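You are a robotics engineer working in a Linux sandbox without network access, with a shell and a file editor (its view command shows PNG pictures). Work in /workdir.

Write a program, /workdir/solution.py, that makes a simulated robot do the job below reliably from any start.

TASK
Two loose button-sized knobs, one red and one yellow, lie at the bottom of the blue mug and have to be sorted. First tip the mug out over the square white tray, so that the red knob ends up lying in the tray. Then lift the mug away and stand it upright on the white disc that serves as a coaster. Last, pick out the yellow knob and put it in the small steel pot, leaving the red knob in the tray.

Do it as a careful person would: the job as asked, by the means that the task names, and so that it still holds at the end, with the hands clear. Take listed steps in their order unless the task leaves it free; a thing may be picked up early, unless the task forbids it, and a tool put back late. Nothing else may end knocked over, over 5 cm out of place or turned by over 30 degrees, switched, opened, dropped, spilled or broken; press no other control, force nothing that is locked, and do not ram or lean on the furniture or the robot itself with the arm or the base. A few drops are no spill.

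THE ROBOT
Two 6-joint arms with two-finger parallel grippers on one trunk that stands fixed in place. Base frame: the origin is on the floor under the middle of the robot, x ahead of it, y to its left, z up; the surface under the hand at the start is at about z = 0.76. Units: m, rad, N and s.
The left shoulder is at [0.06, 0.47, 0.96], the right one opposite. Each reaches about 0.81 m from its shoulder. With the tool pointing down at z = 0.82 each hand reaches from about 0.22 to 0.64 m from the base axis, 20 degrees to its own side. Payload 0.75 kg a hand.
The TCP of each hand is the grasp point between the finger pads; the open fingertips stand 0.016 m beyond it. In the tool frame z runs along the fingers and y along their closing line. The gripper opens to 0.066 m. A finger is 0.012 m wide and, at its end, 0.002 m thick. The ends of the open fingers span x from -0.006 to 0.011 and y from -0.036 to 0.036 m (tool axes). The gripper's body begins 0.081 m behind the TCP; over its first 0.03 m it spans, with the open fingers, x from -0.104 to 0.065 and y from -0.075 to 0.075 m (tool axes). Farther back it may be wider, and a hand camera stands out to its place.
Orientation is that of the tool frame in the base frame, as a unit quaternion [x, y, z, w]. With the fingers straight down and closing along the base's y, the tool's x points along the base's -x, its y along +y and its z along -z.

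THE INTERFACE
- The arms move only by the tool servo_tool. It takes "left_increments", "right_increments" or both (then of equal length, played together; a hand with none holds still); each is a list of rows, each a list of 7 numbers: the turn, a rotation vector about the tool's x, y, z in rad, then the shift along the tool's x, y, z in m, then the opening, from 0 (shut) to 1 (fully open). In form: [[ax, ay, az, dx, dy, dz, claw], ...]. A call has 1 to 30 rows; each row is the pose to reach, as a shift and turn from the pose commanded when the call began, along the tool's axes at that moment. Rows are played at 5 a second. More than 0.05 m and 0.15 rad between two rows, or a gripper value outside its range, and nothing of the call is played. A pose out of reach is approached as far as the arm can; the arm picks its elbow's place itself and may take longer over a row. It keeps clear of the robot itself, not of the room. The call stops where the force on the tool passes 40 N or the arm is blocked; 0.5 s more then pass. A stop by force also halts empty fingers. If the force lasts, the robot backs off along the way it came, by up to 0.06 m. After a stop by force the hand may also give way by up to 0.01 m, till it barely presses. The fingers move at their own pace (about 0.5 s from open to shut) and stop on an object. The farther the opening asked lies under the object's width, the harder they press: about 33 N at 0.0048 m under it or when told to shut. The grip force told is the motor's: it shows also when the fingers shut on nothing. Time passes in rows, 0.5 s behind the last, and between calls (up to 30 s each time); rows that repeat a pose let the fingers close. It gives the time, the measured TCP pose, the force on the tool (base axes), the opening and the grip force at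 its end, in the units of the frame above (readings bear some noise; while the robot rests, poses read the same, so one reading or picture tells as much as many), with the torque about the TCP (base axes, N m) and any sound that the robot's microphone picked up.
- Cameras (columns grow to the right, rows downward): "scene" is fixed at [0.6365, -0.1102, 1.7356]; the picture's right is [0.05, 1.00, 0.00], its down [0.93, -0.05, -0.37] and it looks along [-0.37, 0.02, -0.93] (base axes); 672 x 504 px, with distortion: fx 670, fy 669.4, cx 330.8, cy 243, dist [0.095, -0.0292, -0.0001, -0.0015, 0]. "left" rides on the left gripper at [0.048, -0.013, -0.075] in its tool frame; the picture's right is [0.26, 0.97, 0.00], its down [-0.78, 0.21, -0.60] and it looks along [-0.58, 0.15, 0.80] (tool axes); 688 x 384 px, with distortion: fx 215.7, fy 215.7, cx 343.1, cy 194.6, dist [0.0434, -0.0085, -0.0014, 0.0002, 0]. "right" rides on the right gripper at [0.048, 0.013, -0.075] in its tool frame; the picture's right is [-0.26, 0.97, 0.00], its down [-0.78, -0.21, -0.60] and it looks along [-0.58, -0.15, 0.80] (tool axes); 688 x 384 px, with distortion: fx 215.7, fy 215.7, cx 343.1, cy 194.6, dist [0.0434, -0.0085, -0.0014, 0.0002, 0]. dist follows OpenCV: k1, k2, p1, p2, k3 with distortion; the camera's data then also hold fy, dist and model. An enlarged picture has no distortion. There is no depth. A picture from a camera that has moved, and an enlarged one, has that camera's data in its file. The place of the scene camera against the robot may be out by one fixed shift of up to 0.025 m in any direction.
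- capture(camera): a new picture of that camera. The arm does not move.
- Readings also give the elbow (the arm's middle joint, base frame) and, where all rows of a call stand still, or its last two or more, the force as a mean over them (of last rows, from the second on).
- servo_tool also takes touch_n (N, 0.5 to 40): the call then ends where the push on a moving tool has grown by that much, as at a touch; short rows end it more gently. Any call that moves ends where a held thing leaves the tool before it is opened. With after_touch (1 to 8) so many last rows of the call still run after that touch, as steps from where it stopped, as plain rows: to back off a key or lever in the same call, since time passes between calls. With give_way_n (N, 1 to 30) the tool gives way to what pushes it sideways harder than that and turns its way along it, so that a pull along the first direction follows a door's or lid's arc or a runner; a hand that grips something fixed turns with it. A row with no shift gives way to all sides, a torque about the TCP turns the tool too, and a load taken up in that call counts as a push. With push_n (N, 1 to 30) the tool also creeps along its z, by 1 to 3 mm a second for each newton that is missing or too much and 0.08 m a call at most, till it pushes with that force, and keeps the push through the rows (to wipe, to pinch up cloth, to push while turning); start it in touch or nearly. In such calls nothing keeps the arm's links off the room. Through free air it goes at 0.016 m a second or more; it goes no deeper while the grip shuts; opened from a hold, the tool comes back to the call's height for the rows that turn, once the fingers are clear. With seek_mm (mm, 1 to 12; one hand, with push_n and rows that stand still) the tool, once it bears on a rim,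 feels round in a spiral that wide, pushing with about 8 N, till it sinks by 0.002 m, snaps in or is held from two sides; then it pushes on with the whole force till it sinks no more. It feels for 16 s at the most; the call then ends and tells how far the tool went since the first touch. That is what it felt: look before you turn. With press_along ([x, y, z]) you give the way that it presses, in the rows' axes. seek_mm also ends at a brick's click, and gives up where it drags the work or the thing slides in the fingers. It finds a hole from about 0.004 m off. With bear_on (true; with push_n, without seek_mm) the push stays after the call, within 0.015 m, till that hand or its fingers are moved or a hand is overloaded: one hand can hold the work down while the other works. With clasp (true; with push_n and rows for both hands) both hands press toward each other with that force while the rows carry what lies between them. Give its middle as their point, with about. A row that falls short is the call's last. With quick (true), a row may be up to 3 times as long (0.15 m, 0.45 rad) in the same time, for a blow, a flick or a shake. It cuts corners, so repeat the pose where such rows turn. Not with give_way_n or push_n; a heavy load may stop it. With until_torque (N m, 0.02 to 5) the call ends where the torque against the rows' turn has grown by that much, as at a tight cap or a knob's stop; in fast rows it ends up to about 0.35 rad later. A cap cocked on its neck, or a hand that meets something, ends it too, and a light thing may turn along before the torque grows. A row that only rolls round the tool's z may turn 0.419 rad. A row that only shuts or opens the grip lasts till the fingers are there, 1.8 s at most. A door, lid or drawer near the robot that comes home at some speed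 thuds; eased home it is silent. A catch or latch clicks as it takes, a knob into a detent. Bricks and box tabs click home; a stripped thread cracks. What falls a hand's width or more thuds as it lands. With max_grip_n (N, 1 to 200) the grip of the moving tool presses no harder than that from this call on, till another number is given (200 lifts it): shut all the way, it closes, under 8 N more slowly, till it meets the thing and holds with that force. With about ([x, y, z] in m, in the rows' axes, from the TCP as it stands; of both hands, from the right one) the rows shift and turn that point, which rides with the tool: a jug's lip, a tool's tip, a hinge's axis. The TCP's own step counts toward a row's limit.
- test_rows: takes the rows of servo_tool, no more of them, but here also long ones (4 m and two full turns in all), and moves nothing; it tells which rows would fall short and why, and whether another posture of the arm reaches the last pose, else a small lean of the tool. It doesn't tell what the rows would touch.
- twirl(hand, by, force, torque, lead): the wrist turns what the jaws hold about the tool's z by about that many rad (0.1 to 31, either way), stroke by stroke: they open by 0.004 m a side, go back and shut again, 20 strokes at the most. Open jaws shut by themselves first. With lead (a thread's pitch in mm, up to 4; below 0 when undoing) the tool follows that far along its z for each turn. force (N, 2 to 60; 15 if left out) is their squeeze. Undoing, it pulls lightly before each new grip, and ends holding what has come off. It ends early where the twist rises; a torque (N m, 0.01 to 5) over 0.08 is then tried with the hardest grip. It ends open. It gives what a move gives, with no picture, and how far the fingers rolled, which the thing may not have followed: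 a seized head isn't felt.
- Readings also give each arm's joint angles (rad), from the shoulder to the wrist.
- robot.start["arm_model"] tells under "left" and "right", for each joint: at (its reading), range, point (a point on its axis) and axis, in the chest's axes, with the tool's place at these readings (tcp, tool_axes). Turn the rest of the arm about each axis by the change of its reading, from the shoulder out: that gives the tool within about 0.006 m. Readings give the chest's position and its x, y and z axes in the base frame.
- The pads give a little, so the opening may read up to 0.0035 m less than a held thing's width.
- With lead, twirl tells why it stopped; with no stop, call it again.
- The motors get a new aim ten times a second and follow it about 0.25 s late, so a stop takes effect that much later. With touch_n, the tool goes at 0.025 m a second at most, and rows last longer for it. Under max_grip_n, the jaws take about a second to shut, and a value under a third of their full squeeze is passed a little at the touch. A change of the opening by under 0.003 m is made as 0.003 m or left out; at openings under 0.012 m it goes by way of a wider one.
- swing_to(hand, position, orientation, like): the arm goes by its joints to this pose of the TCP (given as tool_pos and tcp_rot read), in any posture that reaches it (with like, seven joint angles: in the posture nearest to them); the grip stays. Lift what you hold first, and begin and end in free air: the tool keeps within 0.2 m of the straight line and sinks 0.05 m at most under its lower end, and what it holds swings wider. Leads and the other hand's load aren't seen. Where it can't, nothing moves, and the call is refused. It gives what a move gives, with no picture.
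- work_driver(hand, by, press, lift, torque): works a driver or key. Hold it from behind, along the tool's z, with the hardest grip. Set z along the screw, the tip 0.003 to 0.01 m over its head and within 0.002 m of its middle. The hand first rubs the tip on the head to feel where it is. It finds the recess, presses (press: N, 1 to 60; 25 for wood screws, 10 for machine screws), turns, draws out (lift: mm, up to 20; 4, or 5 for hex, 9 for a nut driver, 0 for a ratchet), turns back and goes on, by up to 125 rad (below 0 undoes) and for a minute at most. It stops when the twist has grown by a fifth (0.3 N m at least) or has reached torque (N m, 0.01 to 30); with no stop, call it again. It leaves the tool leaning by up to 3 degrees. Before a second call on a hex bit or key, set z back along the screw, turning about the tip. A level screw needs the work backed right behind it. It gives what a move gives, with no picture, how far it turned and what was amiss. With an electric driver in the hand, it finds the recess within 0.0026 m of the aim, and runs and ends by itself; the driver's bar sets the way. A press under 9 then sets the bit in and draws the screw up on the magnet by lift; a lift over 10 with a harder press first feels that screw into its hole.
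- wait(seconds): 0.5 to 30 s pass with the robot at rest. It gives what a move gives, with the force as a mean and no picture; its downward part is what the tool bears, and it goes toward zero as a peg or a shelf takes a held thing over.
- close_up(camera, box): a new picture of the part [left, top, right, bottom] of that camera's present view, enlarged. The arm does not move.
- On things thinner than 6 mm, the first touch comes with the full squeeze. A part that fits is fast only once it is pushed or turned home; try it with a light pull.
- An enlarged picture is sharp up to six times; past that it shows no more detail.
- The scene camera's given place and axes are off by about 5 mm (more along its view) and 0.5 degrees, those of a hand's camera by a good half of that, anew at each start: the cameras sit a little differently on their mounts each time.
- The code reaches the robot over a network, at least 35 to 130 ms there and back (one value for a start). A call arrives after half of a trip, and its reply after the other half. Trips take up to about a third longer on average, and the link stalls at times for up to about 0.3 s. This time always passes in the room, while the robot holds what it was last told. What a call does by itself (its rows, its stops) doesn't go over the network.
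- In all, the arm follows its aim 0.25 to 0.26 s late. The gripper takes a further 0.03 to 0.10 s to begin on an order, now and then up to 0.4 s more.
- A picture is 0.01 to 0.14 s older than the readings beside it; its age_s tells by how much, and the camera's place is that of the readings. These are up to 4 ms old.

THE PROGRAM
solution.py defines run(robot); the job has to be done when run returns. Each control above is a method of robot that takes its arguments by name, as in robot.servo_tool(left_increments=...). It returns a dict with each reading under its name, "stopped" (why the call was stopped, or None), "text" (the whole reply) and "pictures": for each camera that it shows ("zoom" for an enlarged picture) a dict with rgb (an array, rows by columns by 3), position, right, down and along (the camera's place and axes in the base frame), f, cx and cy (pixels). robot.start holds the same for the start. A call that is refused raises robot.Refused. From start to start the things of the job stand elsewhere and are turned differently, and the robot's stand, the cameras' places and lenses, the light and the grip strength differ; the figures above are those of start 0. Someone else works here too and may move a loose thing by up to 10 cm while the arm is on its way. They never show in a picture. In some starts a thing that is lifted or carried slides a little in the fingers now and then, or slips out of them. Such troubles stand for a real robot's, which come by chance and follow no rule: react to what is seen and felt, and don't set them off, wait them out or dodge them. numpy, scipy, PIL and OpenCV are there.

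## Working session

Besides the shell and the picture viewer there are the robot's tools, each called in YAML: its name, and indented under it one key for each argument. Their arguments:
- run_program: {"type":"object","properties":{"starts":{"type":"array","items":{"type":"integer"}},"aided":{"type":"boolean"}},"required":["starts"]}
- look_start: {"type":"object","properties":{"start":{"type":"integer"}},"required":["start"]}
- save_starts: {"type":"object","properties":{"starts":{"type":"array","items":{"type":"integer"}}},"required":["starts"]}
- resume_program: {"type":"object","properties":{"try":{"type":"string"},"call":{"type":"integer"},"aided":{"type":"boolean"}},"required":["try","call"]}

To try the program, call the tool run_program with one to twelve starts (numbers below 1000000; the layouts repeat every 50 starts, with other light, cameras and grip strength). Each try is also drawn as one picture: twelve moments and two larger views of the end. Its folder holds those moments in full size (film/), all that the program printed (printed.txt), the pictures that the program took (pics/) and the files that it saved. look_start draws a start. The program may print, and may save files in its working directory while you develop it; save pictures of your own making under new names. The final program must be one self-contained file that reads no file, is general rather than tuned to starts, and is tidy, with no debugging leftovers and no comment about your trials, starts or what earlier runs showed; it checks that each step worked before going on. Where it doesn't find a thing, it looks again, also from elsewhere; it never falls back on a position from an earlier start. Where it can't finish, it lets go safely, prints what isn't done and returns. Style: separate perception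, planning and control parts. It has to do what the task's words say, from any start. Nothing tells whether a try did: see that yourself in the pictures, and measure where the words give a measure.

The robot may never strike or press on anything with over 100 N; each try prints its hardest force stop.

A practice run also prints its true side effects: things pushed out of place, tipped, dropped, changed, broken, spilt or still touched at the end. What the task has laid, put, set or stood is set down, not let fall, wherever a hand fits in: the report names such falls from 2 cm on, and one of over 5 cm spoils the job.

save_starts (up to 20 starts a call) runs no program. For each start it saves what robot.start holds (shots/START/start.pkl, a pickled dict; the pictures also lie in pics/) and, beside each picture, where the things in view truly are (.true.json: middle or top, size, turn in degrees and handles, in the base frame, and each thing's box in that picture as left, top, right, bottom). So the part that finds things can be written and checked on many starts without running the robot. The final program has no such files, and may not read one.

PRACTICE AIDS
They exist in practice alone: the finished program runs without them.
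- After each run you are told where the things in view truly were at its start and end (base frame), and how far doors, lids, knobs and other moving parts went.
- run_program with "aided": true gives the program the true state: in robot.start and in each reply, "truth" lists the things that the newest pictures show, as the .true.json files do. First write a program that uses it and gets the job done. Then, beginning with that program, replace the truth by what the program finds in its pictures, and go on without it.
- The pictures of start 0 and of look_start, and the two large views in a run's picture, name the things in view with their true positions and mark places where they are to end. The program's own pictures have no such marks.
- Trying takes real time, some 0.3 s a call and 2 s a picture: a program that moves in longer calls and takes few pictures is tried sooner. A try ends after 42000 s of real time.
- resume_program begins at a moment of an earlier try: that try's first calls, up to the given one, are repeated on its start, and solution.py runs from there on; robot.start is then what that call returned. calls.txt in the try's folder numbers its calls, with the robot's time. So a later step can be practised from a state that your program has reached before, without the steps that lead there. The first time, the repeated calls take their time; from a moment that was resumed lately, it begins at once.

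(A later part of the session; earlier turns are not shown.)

run_program:
  starts: [40,41,42,43,44,45,46,47,48,49]

```text
start 40: the program ran to its end; ended at 208 s after 133 calls; force stops 0; side effects: none; picture: runs/049_start40/film.png
truly, at the start (base frame, m): mug middle [0.357, -0.269, 0.807], turned 178.0 degrees; badge tub middle [0.34, 0.05, 0.775], turned 170.0 degrees; spare knob middle [0.386, -0.27, 0.775], turned 178.0 degrees; badge tub top [0.34, 0.05, 0.763], turned 170.0 degrees; blank disc middle [0.424, 0.286, 0.761], turned -90.0 degrees; cleaning pot middle [0.289, 0.333, 0.803], turned -154.0 degrees; cassette recorder stop key middle [0.53, 0.193, 0.819], slid to -0.0 (shut 0.0, open 0.003); mixer second channel fader middle [0.554, 0.031, 0.829], slid to 0.0 (shut 0.0, open 0.066); cassette recorder forward key middle [0.53, 0.224, 0.819], slid to -0.0 (shut 0.0, open 0.003); mixer first channel fader middle [0.587, 0.085, 0.829], slid to 0.033 (shut 0.0, open 0.066); mixer third channel fader middle [0.554, -0.023, 0.829], slid to 0.0 (shut 0.0, open 0.066); cassette recorder rewind key middle [0.53, 0.255, 0.819], slid to -0.0 (shut 0.0, open 0.003); mixer fifth channel fader middle [0.554, -0.131, 0.829], slid to 0.0 (shut 0.0, open 0.066); mixer sixth channel fader middle [0.554, -0.185, 0.829], slid to 0.0 (shut 0.0, open 0.066); cassette recorder level knob middle [0.583, 0.199, 0.825], turned to 135.0 degrees (shut 0.0, open 270.0); mixer fourth channel fader middle [0.554, -0.077, 0.829], slid to 0.0 (shut 0.0, open 0.066)
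truly, at the end (base frame, m): mug middle [0.433, 0.299, 0.809], turned 74.0 degrees; badge tub middle [0.34, 0.05, 0.775], turned 170.0 degrees; spare knob middle [0.394, 0.01, 0.772], turned 28.0 degrees; badge tub top [0.34, 0.05, 0.763], turned 170.0 degrees; blank disc middle [0.424, 0.286, 0.761], turned -90.0 degrees; spare knob middle [0.26, 0.338, 0.773], turned -141.0 degrees; cleaning pot middle [0.289, 0.333, 0.803], turned -154.0 degrees
truly, parts that move: cassette recorder stop key slides from 0 (shut) to 3 (open) mm: -0 at the start, -0 to -0 on the way, -0 at the end; mixer second channel fader slides from 0 (shut) to 66 (open) mm: 0 at the start, 0 to 0 on the way, 0 at the end; cassette recorder forward key slides from 0 (shut) to 3 (open) mm: -0 at the start, -0 to -0 on the way, -0 at the end; mixer first channel fader slides from 0 (shut) to 66 (open) mm: 33 at the start, 33 to 33 on the way, 33 at the end; mixer third channel fader slides from 0 (shut) to 66 (open) mm: 0 at the start, 0 to 0 on the way, 0 at the end; cassette recorder rewind key slides from 0 (shut) to 3 (open) mm: -0 at the start, -0 to -0 on the way, -0 at the end; mixer fifth channel fader slides from 0 (shut) to 66 (open) mm: 0 at the start, 0 to 0 on the way, 0 at the end; mixer sixth channel fader slides from 0 (shut) to 66 (open) mm: 0 at the start, 0 to 0 on the way, 0 at the end

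start 41: the program ran to its end; ended at 207 s after 141 calls; force stops 0; side effects: none; picture: runs/049_start41/film.png
truly, at the start (base frame, m): mug middle [0.402, -0.214, 0.807], turned -36.0 degrees; badge tub middle [0.37, 0.01, 0.775], turned -90.0 degrees; spare knob middle [0.379, -0.197, 0.775], turned -36.0 degrees; badge tub top [0.37, 0.01, 0.763], turned -90.0 degrees; blank disc middle [0.43, 0.22, 0.761], turned -90.0 degrees; spare knob middle [0.397, -0.209, 0.775], turned -36.0 degrees; cleaning pot middle [0.287, 0.241, 0.803], turned 24.0 degrees; cassette recorder stop key middle [0.53, 0.143, 0.819], slid to -0.0 (shut 0.0, open 0.003); mixer fifth channel fader middle [0.554, -0.181, 0.829], slid to 0.0 (shut 0.0, open 0.066); cassette recorder forward key middle [0.53, 0.174, 0.819], slid to -0.0 (shut 0.0, open 0.003); mixer sixth channel fader middle [0.554, -0.235, 0.829], slid to 0.0 (shut 0.0, open 0.066); mixer fourth channel fader middle [0.554, -0.127, 0.829], slid to 0.0 (shut 0.0, open 0.066); cassette recorder rewind key middle [0.53, 0.205, 0.819], slid to -0.0 (shut 0.0, open 0.003); mixer third channel fader middle [0.554, -0.073, 0.829], slid to 0.0 (shut 0.0, open 0.066); cassette recorder play key middle [0.53, 0.236, 0.819], slid to -0.0 (shut 0.0, open 0.003); mixer second channel fader middle [0.554, -0.019, 0.829], slid to 0.0 (shut 0.0, open 0.066)
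truly, at the end (base frame, m): mug middle [0.428, 0.234, 0.809], turned 88.0 degrees; badge tub middle [0.37, 0.01, 0.775], turned -90.0 degrees; spare knob middle [0.319, 0.095, 0.772], turned -51.0 degrees; badge tub top [0.37, 0.01, 0.763], turned -90.0 degrees; blank disc middle [0.43, 0.22, 0.761], turned -90.0 degrees; spare knob middle [0.292, 0.216, 0.772], turned 128.0 degrees; cleaning pot middle [0.287, 0.241, 0.803], turned 24.0 degrees
truly, parts that move: cassette recorder stop key slides from 0 (shut) to 3 (open) mm: -0 at the start, -0 to -0 on the way, -0 at the end; mixer fifth channel fader slides from 0 (shut) to 66 (open) mm: 0 at the start, 0 to 0 on the way, 0 at the end; cassette recorder forward key slides from 0 (shut) to 3 (open) mm: -0 at the start, -0 to -0 on the way, -0 at the end; mixer sixth channel fader slides from 0 (shut) to 66 (open) mm: 0 at the start, 0 to 0 on the way, 0 at the end; mixer fourth channel fader slides from 0 (shut) to 66 (open) mm: 0 at the start, 0 to 0 on the way, 0 at the end; cassette recorder rewind key slides from 0 (shut) to 3 (open) mm: -0 at the start, -0 to -0 on the way, -0 at the end; mixer third channel fader slides from 0 (shut) to 66 (open) mm: 0 at the start, 0 to 0 on the way, 0 at the end; cassette recorder play key slides from 0 (shut) to 3 (open) mm: -0 at the start, -0 to -0 on the way, -0 at the end

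start 42: the program ran to its end; ended at 211 s after 139 calls; force stops 0; side effects: none; picture: runs/049_start42/film.png
truly, at the start (base frame, m): mug middle [0.407, -0.28, 0.807], turned -8.0 degrees; badge tub middle [0.337, -0.005, 0.775], turned -81.0 degrees; spare knob middle [0.378, -0.276, 0.775], turned -8.0 degrees; badge tub top [0.337, -0.005, 0.763], turned -81.0 degrees; blank disc middle [0.43, 0.22, 0.761], turned -90.0 degrees; spare knob middle [0.4, -0.279, 0.775], turned -8.0 degrees; cleaning pot middle [0.331, 0.345, 0.803], turned 114.0 degrees; cassette recorder stop key middle [0.53, 0.143, 0.819], slid to -0.0 (shut 0.0, open 0.003); cassette recorder forward key middle [0.53, 0.174, 0.819], slid to -0.0 (shut 0.0, open 0.003); cassette recorder rewind key middle [0.53, 0.205, 0.819], slid to -0.0 (shut 0.0, open 0.003); mixer second channel fader middle [0.554, -0.019, 0.829], slid to 0.0 (shut 0.0, open 0.066); mixer fifth channel fader middle [0.554, -0.181, 0.829], slid to 0.0 (shut 0.0, open 0.066); mixer fourth channel fader middle [0.554, -0.127, 0.829], slid to 0.0 (shut 0.0, open 0.066); mixer first channel fader middle [0.587, 0.035, 0.829], slid to 0.033 (shut 0.0, open 0.066); cassette recorder play key middle [0.53, 0.236, 0.819], slid to -0.0 (shut 0.0, open 0.003); cassette recorder level knob middle [0.583, 0.149, 0.825], turned to 135.0 degrees (shut 0.0, open 270.0)
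truly, at the end (base frame, m): mug middle [0.433, 0.233, 0.809], turned 77.0 degrees; badge tub middle [0.337, -0.005, 0.775], turned -81.0 degrees; spare knob middle [0.331, 0.102, 0.773], turned 95.0 degrees; badge tub top [0.337, -0.005, 0.763], turned -81.0 degrees; blank disc middle [0.43, 0.22, 0.761], turned -90.0 degrees; spare knob middle [0.315, 0.317, 0.773], turned -22.0 degrees; cleaning pot middle [0.331, 0.345, 0.803], turned 114.0 degrees
truly, parts that move: cassette recorder stop key slides from 0 (shut) to 3 (open) mm: -0 at the start, -0 to -0 on the way, -0 at the end; cassette recorder forward key slides from 0 (shut) to 3 (open) mm: -0 at the start, -0 to -0 on the way, -0 at the end; cassette recorder rewind key slides from 0 (shut) to 3 (open) mm: -0 at the start, -0 to -0 on the way, -0 at the end; mixer second channel fader slides from 0 (shut) to 66 (open) mm: 0 at the start, 0 to 0 on the way, 0 at the end; mixer fifth channel fader slides from 0 (shut) to 66 (open) mm: 0 at the start, 0 to 0 on the way, 0 at the end; mixer fourth channel fader slides from 0 (shut) to 66 (open) mm: 0 at the start, 0 to 0 on the way, 0 at the end; mixer first channel fader slides from 0 (shut) to 66 (open) mm: 33 at the start, 33 to 33 on the way, 33 at the end; cassette recorder play key slides from 0 (shut) to 3 (open) mm: -0 at the start, -0 to -0 on the way, -0 at the end

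start 43: the program ran to its end; ended at 209 s after 137 calls; force stops 0; side effects: none; picture: runs/049_start43/film.png
truly, at the start (base frame, m): mug middle [0.333, -0.241, 0.807], turned -92.0 degrees; badge tub middle [0.33, -0.026, 0.775], turned -86.0 degrees; spare knob middle [0.334, -0.212, 0.775], turned -92.0 degrees; badge tub top [0.33, -0.026, 0.763], turned -86.0 degrees; blank disc middle [0.43, 0.22, 0.761], turned -90.0 degrees; spare knob middle [0.334, -0.234, 0.775], turned -92.0 degrees; cleaning pot middle [0.308, 0.284, 0.803], turned 75.0 degrees; mixer sixth channel fader middle [0.554, -0.235, 0.829], slid to 0.0 (shut 0.0, open 0.066); mixer fifth channel fader middle [0.554, -0.181, 0.829], slid to 0.0 (shut 0.0, open 0.066); mixer fourth channel fader middle [0.554, -0.127, 0.829], slid to 0.0 (shut 0.0, open 0.066); mixer main fader middle [0.62, -0.318, 0.829], slid to 0.066 (shut 0.0, open 0.066); cassette recorder stop key middle [0.53, 0.143, 0.819], slid to -0.0 (shut 0.0, open 0.003); cassette recorder forward key middle [0.53, 0.174, 0.819], slid to -0.0 (shut 0.0, open 0.003); cassette recorder rewind key middle [0.53, 0.205, 0.819], slid to -0.0 (shut 0.0, open 0.003); mixer third channel fader middle [0.554, -0.073, 0.829], slid to 0.0 (shut 0.0, open 0.066); cassette recorder play key middle [0.53, 0.236, 0.819], slid to -0.0 (shut 0.0, open 0.003)
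truly, at the end (base frame, m): mug middle [0.429, 0.23, 0.809], turned 107.0 degrees; badge tub middle [0.33, -0.026, 0.775], turned -86.0 degrees; spare knob middle [0.336, 0.005, 0.772], turned -99.0 degrees; badge tub top [0.33, -0.026, 0.763], turned -86.0 degrees; blank disc middle [0.431, 0.216, 0.761], turned -90.0 degrees; spare knob middle [0.296, 0.29, 0.772], turned 95.0 degrees; cleaning pot middle [0.308, 0.284, 0.803], turned 75.0 degrees
truly, parts that move: mixer sixth channel fader slides from 0 (shut) to 66 (open) mm: 0 at the start, 0 to 0 on the way, 0 at the end; mixer fifth channel fader slides from 0 (shut) to 66 (open) mm: 0 at the start, 0 to 0 on the way, 0 at the end; mixer fourth channel fader slides from 0 (shut) to 66 (open) mm: 0 at the start, 0 to 0 on the way, 0 at the end; mixer main fader slides from 0 (shut) to 66 (open) mm: 66 at the start, 66 to 66 on the way, 66 at the end; cassette recorder stop key slides from 0 (shut) to 3 (open) mm: -0 at the start, -0 to -0 on the way, -0 at the end; cassette recorder forward key slides from 0 (shut) to 3 (open) mm: -0 at the start, -0 to -0 on the way, -0 at the end; cassette recorder rewind key slides from 0 (shut) to 3 (open) mm: -0 at the start, -0 to -0 on the way, -0 at the end; mixer third channel fader slides from 0 (shut) to 66 (open) mm: 0 at the start, 0 to 0 on the way, 0 at the end

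start 44: the program ran to its end; ended at 212 s after 137 calls; force stops 0; side effects: none; picture: runs/049_start44/film.png
truly, at the start (base frame, m): mug middle [0.367, -0.239, 0.807], turned 27.0 degrees; badge tub middle [0.37, -0.04, 0.775], turned -90.0 degrees; spare knob middle [0.341, -0.252, 0.775], turned 27.0 degrees; badge tub top [0.37, -0.04, 0.763], turned -90.0 degrees; blank disc middle [0.415, 0.287, 0.761], turned 165.0 degrees; spare knob middle [0.361, -0.242, 0.775], turned 27.0 degrees; cleaning pot middle [0.271, 0.175, 0.803], turned 92.0 degrees; cassette recorder stop key middle [0.53, 0.093, 0.819], slid to -0.0 (shut 0.0, open 0.003); cassette recorder forward key middle [0.53, 0.124, 0.819], slid to -0.0 (shut 0.0, open 0.003); cassette recorder rewind key middle [0.53, 0.155, 0.819], slid to -0.0 (shut 0.0, open 0.003); cassette recorder play key middle [0.53, 0.186, 0.819], slid to -0.0 (shut 0.0, open 0.003); cassette recorder level knob middle [0.583, 0.099, 0.825], turned to 135.0 degrees (shut 0.0, open 270.0); cassette recorder record key middle [0.53, 0.217, 0.819], slid to -0.0 (shut 0.0, open 0.003); mixer second channel fader middle [0.554, -0.069, 0.829], slid to 0.0 (shut 0.0, open 0.066); mixer first channel fader middle [0.587, -0.015, 0.829], slid to 0.033 (shut 0.0, open 0.066); mixer third channel fader middle [0.554, -0.123, 0.829], slid to 0.0 (shut 0.0, open 0.066)
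truly, at the end (base frame, m): mug middle [0.41, 0.296, 0.809], turned 119.0 degrees; badge tub middle [0.37, -0.04, 0.775], turned -90.0 degrees; spare knob middle [0.397, -0.048, 0.772], turned 133.0 degrees; badge tub top [0.37, -0.04, 0.763], turned -90.0 degrees; blank disc middle [0.418, 0.282, 0.761], turned 166.0 degrees; spare knob middle [0.269, 0.175, 0.773], turned 28.0 degrees; cleaning pot middle [0.271, 0.174, 0.803], turned 92.0 degrees
truly, parts that move: cassette recorder stop key slides from 0 (shut) to 3 (open) mm: -0 at the start, -0 to -0 on the way, -0 at the end; cassette recorder forward key slides from 0 (shut) to 3 (open) mm: -0 at the start, -0 to -0 on the way, -0 at the end; cassette recorder rewind key slides from 0 (shut) to 3 (open) mm: -0 at the start, -0 to -0 on the way, -0 at the end; cassette recorder play key slides from 0 (shut) to 3 (open) mm: -0 at the start, -0 to -0 on the way, -0 at the end; cassette recorder level knob turns from 0 (shut) to 270 (open) degrees: 135 at the start, 135 to 135 on the way, 135 at the end; cassette recorder record key slides from 0 (shut) to 3 (open) mm: -0 at the start, -0 to -0 on the way, -0 at the end; mixer second channel fader slides from 0 (shut) to 66 (open) mm: 0 at the start, 0 to 0 on the way, 0 at the end; mixer first channel fader slides from 0 (shut) to 66 (open) mm: 33 at the start, 33 to 33 on the way, 33 at the end

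start 45: the program ran to its end; ended at 212 s after 137 calls; force stops 0; side effects: none; picture: runs/049_start45/film.png
truly, at the start (base frame, m): mug middle [0.447, -0.389, 0.807], turned -107.0 degrees; badge tub middle [0.342, -0.092, 0.775], turned -106.0 degrees; spare knob middle [0.455, -0.362, 0.775], turned -107.0 degrees; badge tub top [0.342, -0.092, 0.763], turned -106.0 degrees; blank disc middle [0.416, 0.155, 0.761], turned -178.0 degrees; spare knob middle [0.449, -0.383, 0.775], turned -107.0 degrees; cleaning pot middle [0.272, 0.225, 0.803], turned 106.0 degrees; cassette recorder stop key middle [0.53, 0.093, 0.819], slid to -0.0 (shut 0.0, open 0.003); cassette recorder forward key middle [0.53, 0.124, 0.819], slid to -0.0 (shut 0.0, open 0.003); cassette recorder rewind key middle [0.53, 0.155, 0.819], slid to -0.0 (shut 0.0, open 0.003); cassette recorder play key middle [0.53, 0.186, 0.819], slid to -0.0 (shut 0.0, open 0.003); mixer second channel fader middle [0.554, -0.069, 0.829], slid to 0.0 (shut 0.0, open 0.066); cassette recorder level knob middle [0.583, 0.099, 0.825], turned to 135.0 degrees (shut 0.0, open 270.0); cassette recorder record key middle [0.53, 0.217, 0.819], slid to -0.0 (shut 0.0, open 0.003); mixer sixth channel fader middle [0.554, -0.285, 0.829], slid to 0.0 (shut 0.0, open 0.066); mixer first channel fader middle [0.587, -0.015, 0.829], slid to 0.033 (shut 0.0, open 0.066)
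truly, at the end (base frame, m): mug middle [0.418, 0.17, 0.809], turned 86.0 degrees; badge tub middle [0.342, -0.092, 0.775], turned -106.0 degrees; spare knob middle [0.362, -0.049, 0.773], turned 97.0 degrees; badge tub top [0.342, -0.092, 0.763], turned -106.0 degrees; blank disc middle [0.416, 0.155, 0.761], turned -178.0 degrees; spare knob middle [0.27, 0.228, 0.773], turned 179.0 degrees; cleaning pot middle [0.272, 0.225, 0.803], turned 106.0 degrees
truly, parts that move: cassette recorder stop key slides from 0 (shut) to 3 (open) mm: -0 at the start, -0 to -0 on the way, -0 at the end; cassette recorder forward key slides from 0 (shut) to 3 (open) mm: -0 at the start, -0 to -0 on the way, -0 at the end; cassette recorder rewind key slides from 0 (shut) to 3 (open) mm: -0 at the start, -0 to -0 on the way, -0 at the end; cassette recorder play key slides from 0 (shut) to 3 (open) mm: -0 at the start, -0 to -0 on the way, -0 at the end; mixer second channel fader slides from 0 (shut) to 66 (open) mm: 0 at the start, 0 to 0 on the way, 0 at the end; cassette recorder level knob turns from 0 (shut) to 270 (open) degrees: 135 at the start, 135 to 135 on the way, 135 at the end; cassette recorder record key slides from 0 (shut) to 3 (open) mm: -0 at the start, -0 to -0 on the way, -0 at the end; mixer sixth channel fader slides from 0 (shut) to 66 (open) mm: 0 at the start, 0 to 0 on the way, 0 at the end

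start 46: the program ran to its end; ended at 226 s after 140 calls; force stops 2, the hardest at 40 N; side effects: none; picture: runs/049_start46/film.png
truly, at the start (base frame, m): mug middle [0.383, -0.344, 0.807], turned -150.0 degrees; badge tub middle [0.36, -0.094, 0.775], turned -178.0 degrees; spare knob middle [0.407, -0.329, 0.775], turned -149.0 degrees; badge tub top [0.36, -0.094, 0.763], turned -178.0 degrees; blank disc middle [0.43, 0.12, 0.761], turned -90.0 degrees; spare knob middle [0.389, -0.341, 0.775], turned -149.0 degrees; cleaning pot middle [0.274, 0.166, 0.803], turned -97.0 degrees; mixer sixth channel fader middle [0.554, -0.335, 0.829], slid to 0.0 (shut 0.0, open 0.066); mixer fifth channel fader middle [0.554, -0.281, 0.829], slid to 0.0 (shut 0.0, open 0.066); mixer fourth channel fader middle [0.554, -0.227, 0.829], slid to 0.0 (shut 0.0, open 0.066); mixer third channel fader middle [0.554, -0.173, 0.829], slid to 0.0 (shut 0.0, open 0.066); mixer main fader middle [0.62, -0.418, 0.829], slid to 0.066 (shut 0.0, open 0.066); mixer sixth channel mute switch middle [0.657, -0.335, 0.827], turned to -7.0 degrees (shut -7.0, open 7.0); mixer fifth channel mute switch middle [0.657, -0.281, 0.827], turned to -7.0 degrees (shut -7.0, open 7.0); cassette recorder stop key middle [0.53, 0.043, 0.819], slid to -0.0 (shut 0.0, open 0.003); cassette recorder forward key middle [0.53, 0.074, 0.819], slid to -0.0 (shut 0.0, open 0.003)
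truly, at the end (base frame, m): mug middle [0.422, 0.134, 0.809], turned 114.0 degrees; badge tub middle [0.36, -0.094, 0.775], turned -178.0 degrees; spare knob middle [0.33, -0.085, 0.772], turned 127.0 degrees; badge tub top [0.36, -0.094, 0.763], turned -178.0 degrees; blank disc middle [0.431, 0.12, 0.761], turned -90.0 degrees; spare knob middle [0.267, 0.165, 0.773], turned -137.0 degrees; cleaning pot middle [0.274, 0.166, 0.803], turned -96.0 degrees
truly, parts that move: mixer sixth channel fader slides from 0 (shut) to 66 (open) mm: 0 at the start, 0 to 0 on the way, 0 at the end; mixer fifth channel fader slides from 0 (shut) to 66 (open) mm: 0 at the start, 0 to 0 on the way, 0 at the end; mixer fourth channel fader slides from 0 (shut) to 66 (open) mm: 0 at the start, 0 to 0 on the way, 0 at the end; mixer third channel fader slides from 0 (shut) to 66 (open) mm: 0 at the start, 0 to 0 on the way, 0 at the end; mixer main fader slides from 0 (shut) to 66 (open) mm: 66 at the start, 66 to 66 on the way, 66 at the end; mixer sixth channel mute switch turns from -7 (shut) to 7 (open) degrees: -7 at the start, -7 to -7 on the way, -7 at the end; mixer fifth channel mute switch turns from -7 (shut) to 7 (open) degrees: -7 at the start, -7 to -7 on the way, -7 at the end; cassette recorder stop key slides from 0 (shut) to 3 (open) mm: -0 at the start, -0 to -0 on the way, -0 at the end

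start 47: the program ran to its end; ended at 228 s after 146 calls; force stops 0; side effects: none; picture: runs/049_start47/film.png
truly, at the start (base frame, m): mug middle [0.444, -0.288, 0.807], turned 97.0 degrees; badge tub middle [0.354, -0.009, 0.775], turned 175.0 degrees; spare knob middle [0.447, -0.317, 0.775], turned 97.0 degrees; badge tub top [0.354, -0.009, 0.763], turned 175.0 degrees; blank disc middle [0.43, 0.22, 0.761], turned -90.0 degrees; spare knob middle [0.445, -0.295, 0.775], turned 97.0 degrees; cleaning pot middle [0.289, 0.33, 0.803], turned -86.0 degrees; mixer fourth channel fader middle [0.554, -0.127, 0.829], slid to 0.0 (shut 0.0, open 0.066); mixer fifth channel fader middle [0.554, -0.181, 0.829], slid to 0.0 (shut 0.0, open 0.066); mixer third channel fader middle [0.554, -0.073, 0.829], slid to 0.0 (shut 0.0, open 0.066); mixer sixth channel fader middle [0.554, -0.235, 0.829], slid to 0.0 (shut 0.0, open 0.066); mixer second channel fader middle [0.554, -0.019, 0.829], slid to 0.0 (shut 0.0, open 0.066); cassette recorder stop key middle [0.53, 0.143, 0.819], slid to -0.0 (shut 0.0, open 0.003); cassette recorder forward key middle [0.53, 0.174, 0.819], slid to -0.0 (shut 0.0, open 0.003); mixer first channel fader middle [0.587, 0.035, 0.829], slid to 0.033 (shut 0.0, open 0.066); cassette recorder rewind key middle [0.53, 0.205, 0.819], slid to -0.0 (shut 0.0, open 0.003)
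truly, at the end (base frame, m): mug middle [0.42, 0.224, 0.809], turned 135.0 degrees; badge tub middle [0.347, -0.004, 0.775], turned 175.0 degrees; spare knob middle [0.321, -0.04, 0.773], turned 163.0 degrees; badge tub top [0.347, -0.004, 0.763], turned 175.0 degrees; blank disc middle [0.431, 0.219, 0.761], turned -90.0 degrees; spare knob middle [0.286, 0.334, 0.772], turned 2.0 degrees; cleaning pot middle [0.289, 0.33, 0.803], turned -87.0 degrees
truly, parts that move: mixer fourth channel fader slides from 0 (shut) to 66 (open) mm: 0 at the start, 0 to 0 on the way, 0 at the end; mixer fifth channel fader slides from 0 (shut) to 66 (open) mm: 0 at the start, 0 to 0 on the way, 0 at the end; mixer third channel fader slides from 0 (shut) to 66 (open) mm: 0 at the start, 0 to 0 on the way, 0 at the end; mixer sixth channel fader slides from 0 (shut) to 66 (open) mm: 0 at the start, 0 to 0 on the way, 0 at the end; mixer second channel fader slides from 0 (shut) to 66 (open) mm: 0 at the start, 0 to 0 on the way, 0 at the end; cassette recorder stop key slides from 0 (shut) to 3 (open) mm: -0 at the start, -0 to -0 on the way, -0 at the end; cassette recorder forward key slides from 0 (shut) to 3 (open) mm: -0 at the start, -0 to -0 on the way, -0 at the end; mixer first channel fader slides from 0 (shut) to 66 (open) mm: 33 at the start, 33 to 33 on the way, 33 at the end

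start 48: the program ran to its end; ended at 195 s after 126 calls; force stops 0; side effects: none; picture: runs/049_start48/film.png
truly, at the start (base frame, m): mug middle [0.364, -0.248, 0.807], turned 95.0 degrees; badge tub middle [0.347, 0.031, 0.775], turned 94.0 degrees; spare knob middle [0.367, -0.277, 0.775], turned 95.0 degrees; badge tub top [0.347, 0.031, 0.763], turned 94.0 degrees; blank disc middle [0.43, 0.22, 0.761], turned -90.0 degrees; spare knob middle [0.365, -0.255, 0.775], turned 95.0 degrees; cleaning pot middle [0.291, 0.26, 0.803], turned 167.0 degrees; mixer sixth channel fader middle [0.554, -0.235, 0.829], slid to 0.0 (shut 0.0, open 0.066); mixer fifth channel fader middle [0.554, -0.181, 0.829], slid to 0.0 (shut 0.0, open 0.066); cassette recorder stop key middle [0.53, 0.143, 0.819], slid to -0.0 (shut 0.0, open 0.003); cassette recorder forward key middle [0.53, 0.174, 0.819], slid to -0.0 (shut 0.0, open 0.003); mixer fourth channel fader middle [0.554, -0.127, 0.829], slid to 0.0 (shut 0.0, open 0.066); cassette recorder rewind key middle [0.53, 0.205, 0.819], slid to -0.0 (shut 0.0, open 0.003); cassette recorder play key middle [0.53, 0.236, 0.819], slid to -0.0 (shut 0.0, open 0.003); mixer third channel fader middle [0.554, -0.073, 0.829], slid to 0.0 (shut 0.0, open 0.066); mixer second channel fader middle [0.554, -0.019, 0.829], slid to 0.0 (shut 0.0, open 0.066)
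truly, at the end (base frame, m): mug middle [0.423, 0.23, 0.809], turned 121.0 degrees; badge tub middle [0.347, 0.033, 0.775], turned 94.0 degrees; spare knob middle [0.243, 0.131, 0.773], turned -58.0 degrees; badge tub top [0.347, 0.033, 0.763], turned 94.0 degrees; blank disc middle [0.43, 0.22, 0.761], turned -90.0 degrees; spare knob middle [0.291, 0.228, 0.772], turned 111.0 degrees; cleaning pot middle [0.291, 0.26, 0.803], turned 167.0 degrees
truly, parts that move: mixer sixth channel fader slides from 0 (shut) to 66 (open) mm: 0 at the start, 0 to 0 on the way, 0 at the end; mixer fifth channel fader slides from 0 (shut) to 66 (open) mm: 0 at the start, 0 to 0 on the way, 0 at the end; cassette recorder stop key slides from 0 (shut) to 3 (open) mm: -0 at the start, -0 to -0 on the way, -0 at the end; cassette recorder forward key slides from 0 (shut) to 3 (open) mm: -0 at the start, -0 to -0 on the way, -0 at the end; mixer fourth channel fader slides from 0 (shut) to 66 (open) mm: 0 at the start, 0 to 0 on the way, 0 at the end; cassette recorder rewind key slides from 0 (shut) to 3 (open) mm: -0 at the start, -0 to -0 on the way, -0 at the end; cassette recorder play key slides from 0 (shut) to 3 (open) mm: -0 at the start, -0 to -0 on the way, -0 at the end; mixer third channel fader slides from 0 (shut) to 66 (open) mm: 0 at the start, 0 to 0 on the way, 0 at the end

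start 49: the program ran to its end; ended at 177 s after 73 calls; force stops 0; side effects: tea mug tipped; spare knob on the floor; picture: runs/049_start49/film.png
truly, at the start (base frame, m): mug middle [0.48, -0.439, 0.807], turned -29.0 degrees; badge tub middle [0.375, -0.18, 0.775], turned -172.0 degrees; spare knob middle [0.454, -0.425, 0.775], turned -29.0 degrees; badge tub top [0.375, -0.18, 0.763], turned -172.0 degrees; blank disc middle [0.48, 0.02, 0.761], turned -90.0 degrees; spare knob middle [0.474, -0.435, 0.775], turned -29.0 degrees; cleaning pot middle [0.406, 0.151, 0.803], turned -137.0 degrees; cassette recorder rewind key middle [0.58, 0.005, 0.819], slid to -0.0 (shut 0.0, open 0.003); cassette recorder forward key middle [0.58, -0.026, 0.819], slid to -0.0 (shut 0.0, open 0.003); cassette recorder play key middle [0.58, 0.036, 0.819], slid to -0.0 (shut 0.0, open 0.003); cassette recorder stop key middle [0.58, -0.057, 0.819], slid to -0.0 (shut 0.0, open 0.003); cassette recorder record key middle [0.58, 0.067, 0.819], slid to -0.0 (shut 0.0, open 0.003); cassette recorder level knob middle [0.633, -0.051, 0.825], turned to 135.0 degrees (shut 0.0, open 270.0); cell tester test key middle [0.582, 0.142, 0.799], slid to -0.0 (shut 0.0, open 0.003); mixer fifth channel fader middle [0.604, -0.381, 0.829], slid to 0.0 (shut 0.0, open 0.066); cell tester lid middle [0.603, 0.19, 0.82], turned to -0.0 degrees (shut 0.0, open 100.0)
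truly, at the end (base frame, m): badge tub middle [0.375, -0.18, 0.775], turned -172.0 degrees; badge tub top [0.375, -0.18, 0.763], turned -172.0 degrees; blank disc middle [0.48, 0.02, 0.761], turned -90.0 degrees; cleaning pot middle [0.406, 0.151, 0.803], turned -137.0 degrees
truly, parts that move: cassette recorder rewind key slides from 0 (shut) to 3 (open) mm: -0 at the start, -0 to -0 on the way, -0 at the end; cassette recorder forward key slides from 0 (shut) to 3 (open) mm: -0 at the start, -0 to -0 on the way, -0 at the end; cassette recorder play key slides from 0 (shut) to 3 (open) mm: -0 at the start, -0 to -0 on the way, -0 at the end; cassette recorder stop key slides from 0 (shut) to 3 (open) mm: -0 at the start, -0 to -0 on the way, -0 at the end; cassette recorder record key slides from 0 (shut) to 3 (open) mm: -0 at the start, -0 to -0 on the way, -0 at the end; cassette recorder level knob turns from 0 (shut) to 270 (open) degrees: 135 at the start, 135 to 135 on the way, 135 at the end; cell tester test key slides from 0 (shut) to 3 (open) mm: -0 at the start, -0 to -0 on the way, -0 at the end; mixer fifth channel fader slides from 0 (shut) to 66 (open) mm: 0 at the start, 0 to 0 on the way, 0 at the end
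Stopping: the mug can't be found. Not done: tip the mug out over the tray; stand the mug on the disc; put the yellow knob in the pot.
```

View /workdir/runs/049_start49/film.png

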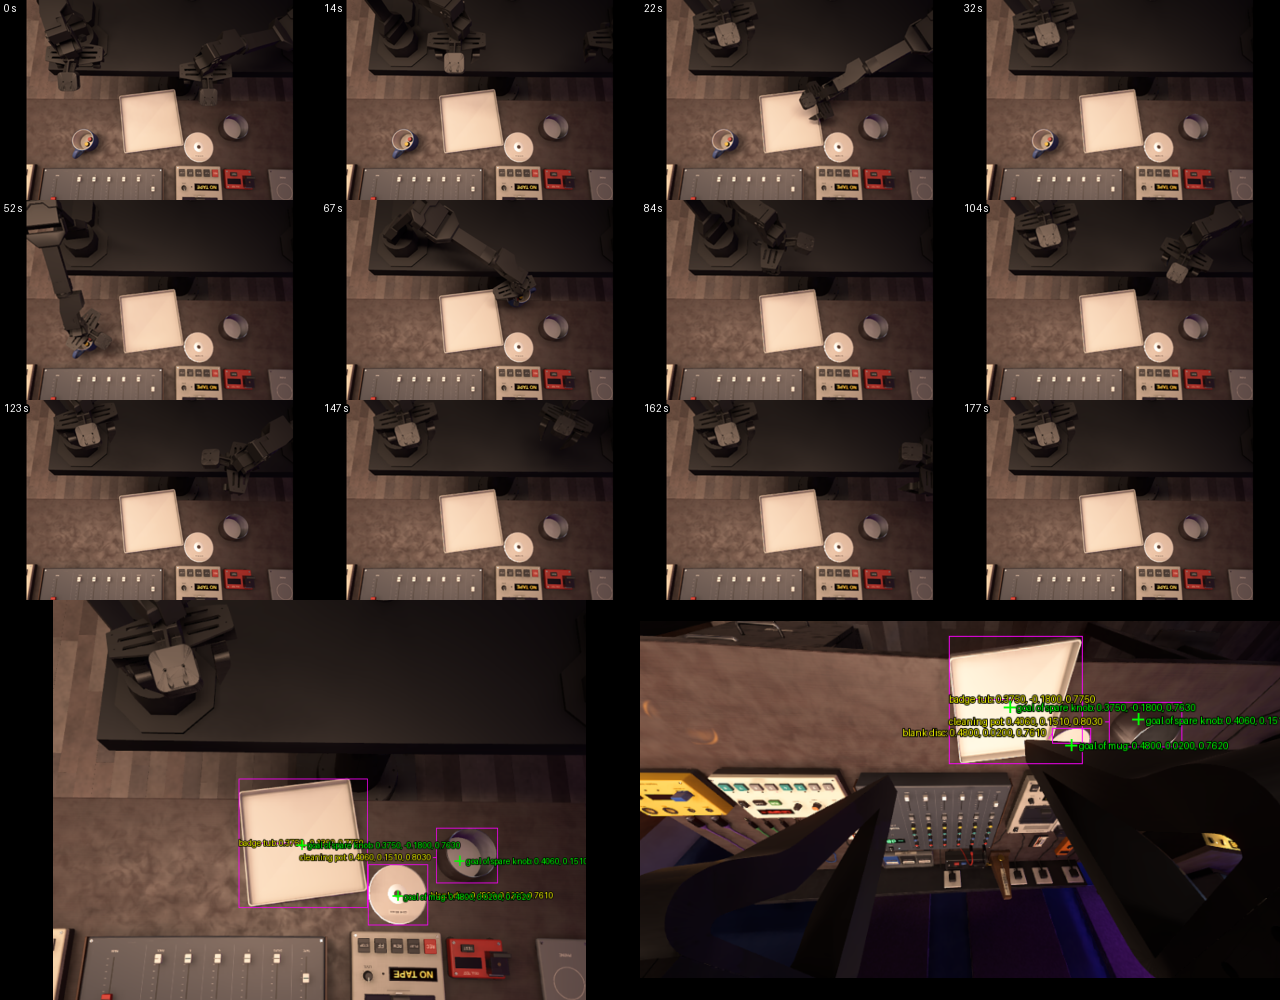

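```bash
cd /workdir && cat runs/049_start49/printed.txt; cat runs/049_start49/calls.txt | tr '\n' ';' | cut -c1-2500; ls runs/049_start49/pics | grep png | tr '\n' ' '; ls runs/049_start49/film
```

```text
Stopping: the mug can't be found. Not done: tip the mug out over the tray; stand the mug on the disc; put the yellow knob in the pot.
1 3.0 s servo_tool;2 4.4 s servo_tool;3 4.5 s capture;4 7.8 s capture;5 9.1 s capture;6 11.3 s servo_tool;7 11.4 s capture;8 13.3 s servo_tool;9 13.4 s capture;10 13.8 s capture;11 14.1 s capture;12 16.7 s servo_tool;13 22.2 s servo_tool;14 22.3 s capture;15 22.5 s capture;16 25.3 s servo_tool;17 25.4 s capture;18 25.6 s capture;19 32.4 s servo_tool;20 37.5 s servo_tool;21 37.6 s capture;22 42.1 s servo_tool;23 42.2 s capture;24 46.2 s servo_tool;25 47.2 s servo_tool;26 47.3 s capture;27 48.7 s servo_tool;28 48.8 s capture;29 50.1 s servo_tool;30 51.9 s servo_tool;31 52.9 s servo_tool;32 54.4 s servo_tool;33 56.0 s servo_tool;34 56.1 s capture;35 56.4 s capture;36 63.3 s servo_tool;37 66.7 s servo_tool;38 66.8 s capture;39 67.1 s capture;40 68.2 s servo_tool;41 69.2 s servo_tool;42 70.7 s servo_tool;43 72.5 s servo_tool;44 73.4 s servo_tool;45 75.2 s servo_tool;46 77.1 s servo_tool;47 83.7 s servo_tool;48 87.8 s servo_tool;49 92.0 s servo_tool;50 92.1 s capture;51 96.1 s capture;52 99.1 s capture;53 104.3 s servo_tool;54 104.5 s capture;55 108.5 s capture;56 111.5 s capture;57 118.0 s servo_tool;58 118.2 s capture;59 122.7 s capture;60 126.2 s capture;61 132.2 s servo_tool;62 132.3 s capture;63 137.0 s capture;64 140.6 s capture;65 146.8 s servo_tool;66 146.9 s capture;67 151.2 s capture;68 154.5 s capture;69 162.0 s servo_tool;70 162.1 s capture;71 166.9 s capture;72 170.1 s capture;73 176.9 s servo_tool;
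000_left.png 000_right.png 000_scene.png 003_scene.png 004_right.png 005_left.png 008_right.png 010_left.png 011_scene.png 012_scene.png 016_left.png 017_scene.png 019_left.png 020_scene.png 025_right.png 027_right.png 031_right.png 033_right.png 040_scene.png 041_right.png 045_scene.png 046_right.png 060_left.png 061_scene.png 062_right.png 065_left.png 066_scene.png 067_right.png 070_left.png 071_scene.png 072_right.png 075_left.png 076_scene.png 077_right.png 080_left.png 081_scene.png 082_right.png 085_left.png 086_scene.png 087_right.png 00_0s.png
01_14s.png
02_22s.png
03_32s.png
04_52s.png
05_67s.png
06_84s.png
07_104s.png
08_123s.png
09_147s.png
10_162s.png
11_177s.png
```

```bash
cd /workdir && grep -n "free_span" dev/src/*.py; grep -n "def widen_free_span" -A22 dev/src/b_view.py; python3 - <<'EOF'
from PIL import Image
a=Image.open('runs/049_start49/pics/045_scene.png').convert('RGB');b=Image.open('runs/049_start49/pics/046_right.png').convert('RGB');c=Image.open('runs/049_start49/pics/060_left.png').convert('RGB')
o=Image.new('RGB',(672+688,768));o.paste(a,(0,0));o.paste(b,(672,0));o.paste(c,(672,384));o.save('/tmp/f.png')
EOF
```

```text
dev/src/b_view.py:530:        self.free_span = [np.inf, -np.inf]
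dev/src/b_view.py:593:        return Area(spots[bare & (spots[:, 0] < self.free_span[1])], corners + [*middle[:2], TABLE], self.screens())
dev/src/b_view.py:648:    def widen_free_span(self):
dev/src/b_view.py:652:            self.free_span = [min(self.free_span[0], x.min()), max(self.free_span[1], x.max() + 0.005)]
dev/src/c_plan.py:61:                          Obstacle(DEVICE_TOP, lambda p: world.free_span[1] - p[:, 0]),
dev/src/c_plan.py:281:        if gap > 0.012 and (spot[2] > TABLE or x > world.free_span[0] + MUG_RADIUS):
dev/src/e_job.py:106:        self.world.widen_free_span()
dev/src/e_job.py:162:        self.world.widen_free_span()
648:    def widen_free_span(self):
649-        """Where things stand, the table is free."""
650-        for name in self.known:
651-            x = apply(self.thing(name), OUTLINES[name](Z).points)[:, 0]
652-            self.free_span = [min(self.free_span[0], x.min()), max(self.free_span[1], x.max() + 0.005)]
653-
654-    def age(self, view):
655-        """Let the drift fade with the change of posture, and allow that the things have crept."""
656-        for name in self.known:
657-            self.covariance[self.slots[name], self.slots[name]] += np.square([0.001, 0.001, 0.008])
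658-        if view.reading is not None:
659-            side, joints = view.reading[:2]
660-            slots, share = self.slots[side, "drift"], self.drift_share(side, joints)
661-            self.state[slots] *= share
662-            self.covariance[slots, :] *= share
663-            self.covariance[:, slots] *= share
664-            self.covariance[slots, slots] += (1.02 - share ** 2) * self.DRIFT ** 2
665-            self.seen_from[side] = joints
666-
667-    def outline(self, name, eye, state):
668-        """A thing's outline for an eye in its own frame, without what the mug or the pot hides of it."""
669-        place = self.thing(name, state)
670-        if name == "mug" and self.mug_fallen:
```

View /tmp/f.png

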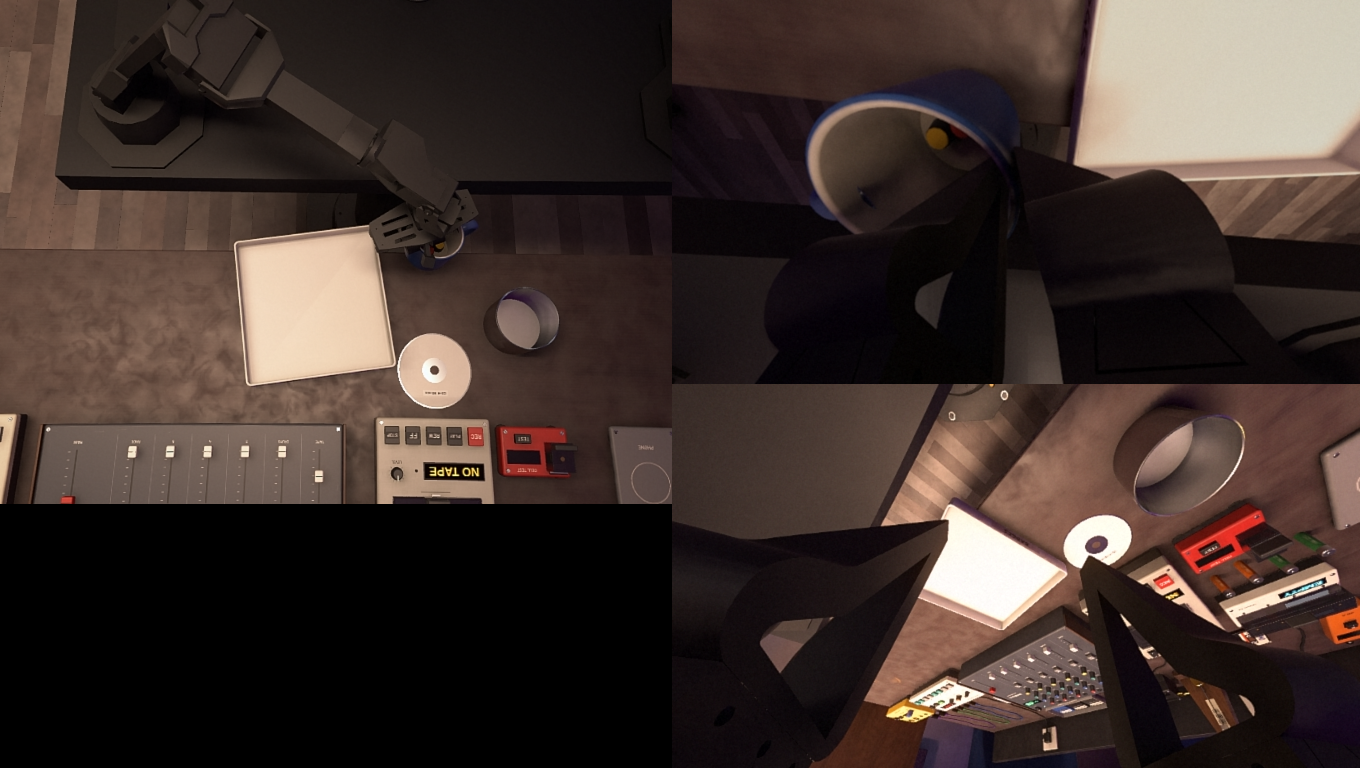

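save_starts:
  starts: [30,31,32,33,34,35,36,37,38,39,40,41,42,43,44,45,46,47,48,49]

```text
shots/30: start.pkl, pics/000_scene.true.json, pics/000_right.true.json, pics/000_left.true.json
shots/31: start.pkl, pics/000_scene.true.json, pics/000_right.true.json, pics/000_left.true.json
shots/32: start.pkl, pics/000_scene.true.json, pics/000_right.true.json, pics/000_left.true.json
shots/33: start.pkl, pics/000_scene.true.json, pics/000_right.true.json, pics/000_left.true.json
shots/34: start.pkl, pics/000_scene.true.json, pics/000_right.true.json, pics/000_left.true.json
shots/35: start.pkl, pics/000_scene.true.json, pics/000_right.true.json, pics/000_left.true.json
shots/36: start.pkl, pics/000_scene.true.json, pics/000_right.true.json, pics/000_left.true.json
shots/37: start.pkl, pics/000_scene.true.json, pics/000_right.true.json, pics/000_left.true.json
shots/38: start.pkl, pics/000_scene.true.json, pics/000_right.true.json, pics/000_left.true.json
shots/39: start.pkl, pics/000_scene.true.json, pics/000_right.true.json, pics/000_left.true.json
shots/40: start.pkl, pics/000_scene.true.json, pics/000_right.true.json, pics/000_left.true.json
shots/41: start.pkl, pics/000_scene.true.json, pics/000_right.true.json, pics/000_left.true.json
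shots/42: start.pkl, pics/000_scene.true.json, pics/000_right.true.json, pics/000_left.true.json
shots/43: start.pkl, pics/000_scene.true.json, pics/000_right.true.json, pics/000_left.true.json
shots/44: start.pkl, pics/000_scene.true.json, pics/000_right.true.json, pics/000_left.true.json
shots/45: start.pkl, pics/000_scene.true.json, pics/000_right.true.json, pics/000_left.true.json
shots/46: start.pkl, pics/000_scene.true.json, pics/000_right.true.json, pics/000_left.true.json
shots/47: start.pkl, pics/000_scene.true.json, pics/000_right.true.json, pics/000_left.true.json
shots/48: start.pkl, pics/000_scene.true.json, pics/000_right.true.json, pics/000_left.true.json
shots/49: start.pkl, pics/000_scene.true.json, pics/000_right.true.json, pics/000_left.true.json
```

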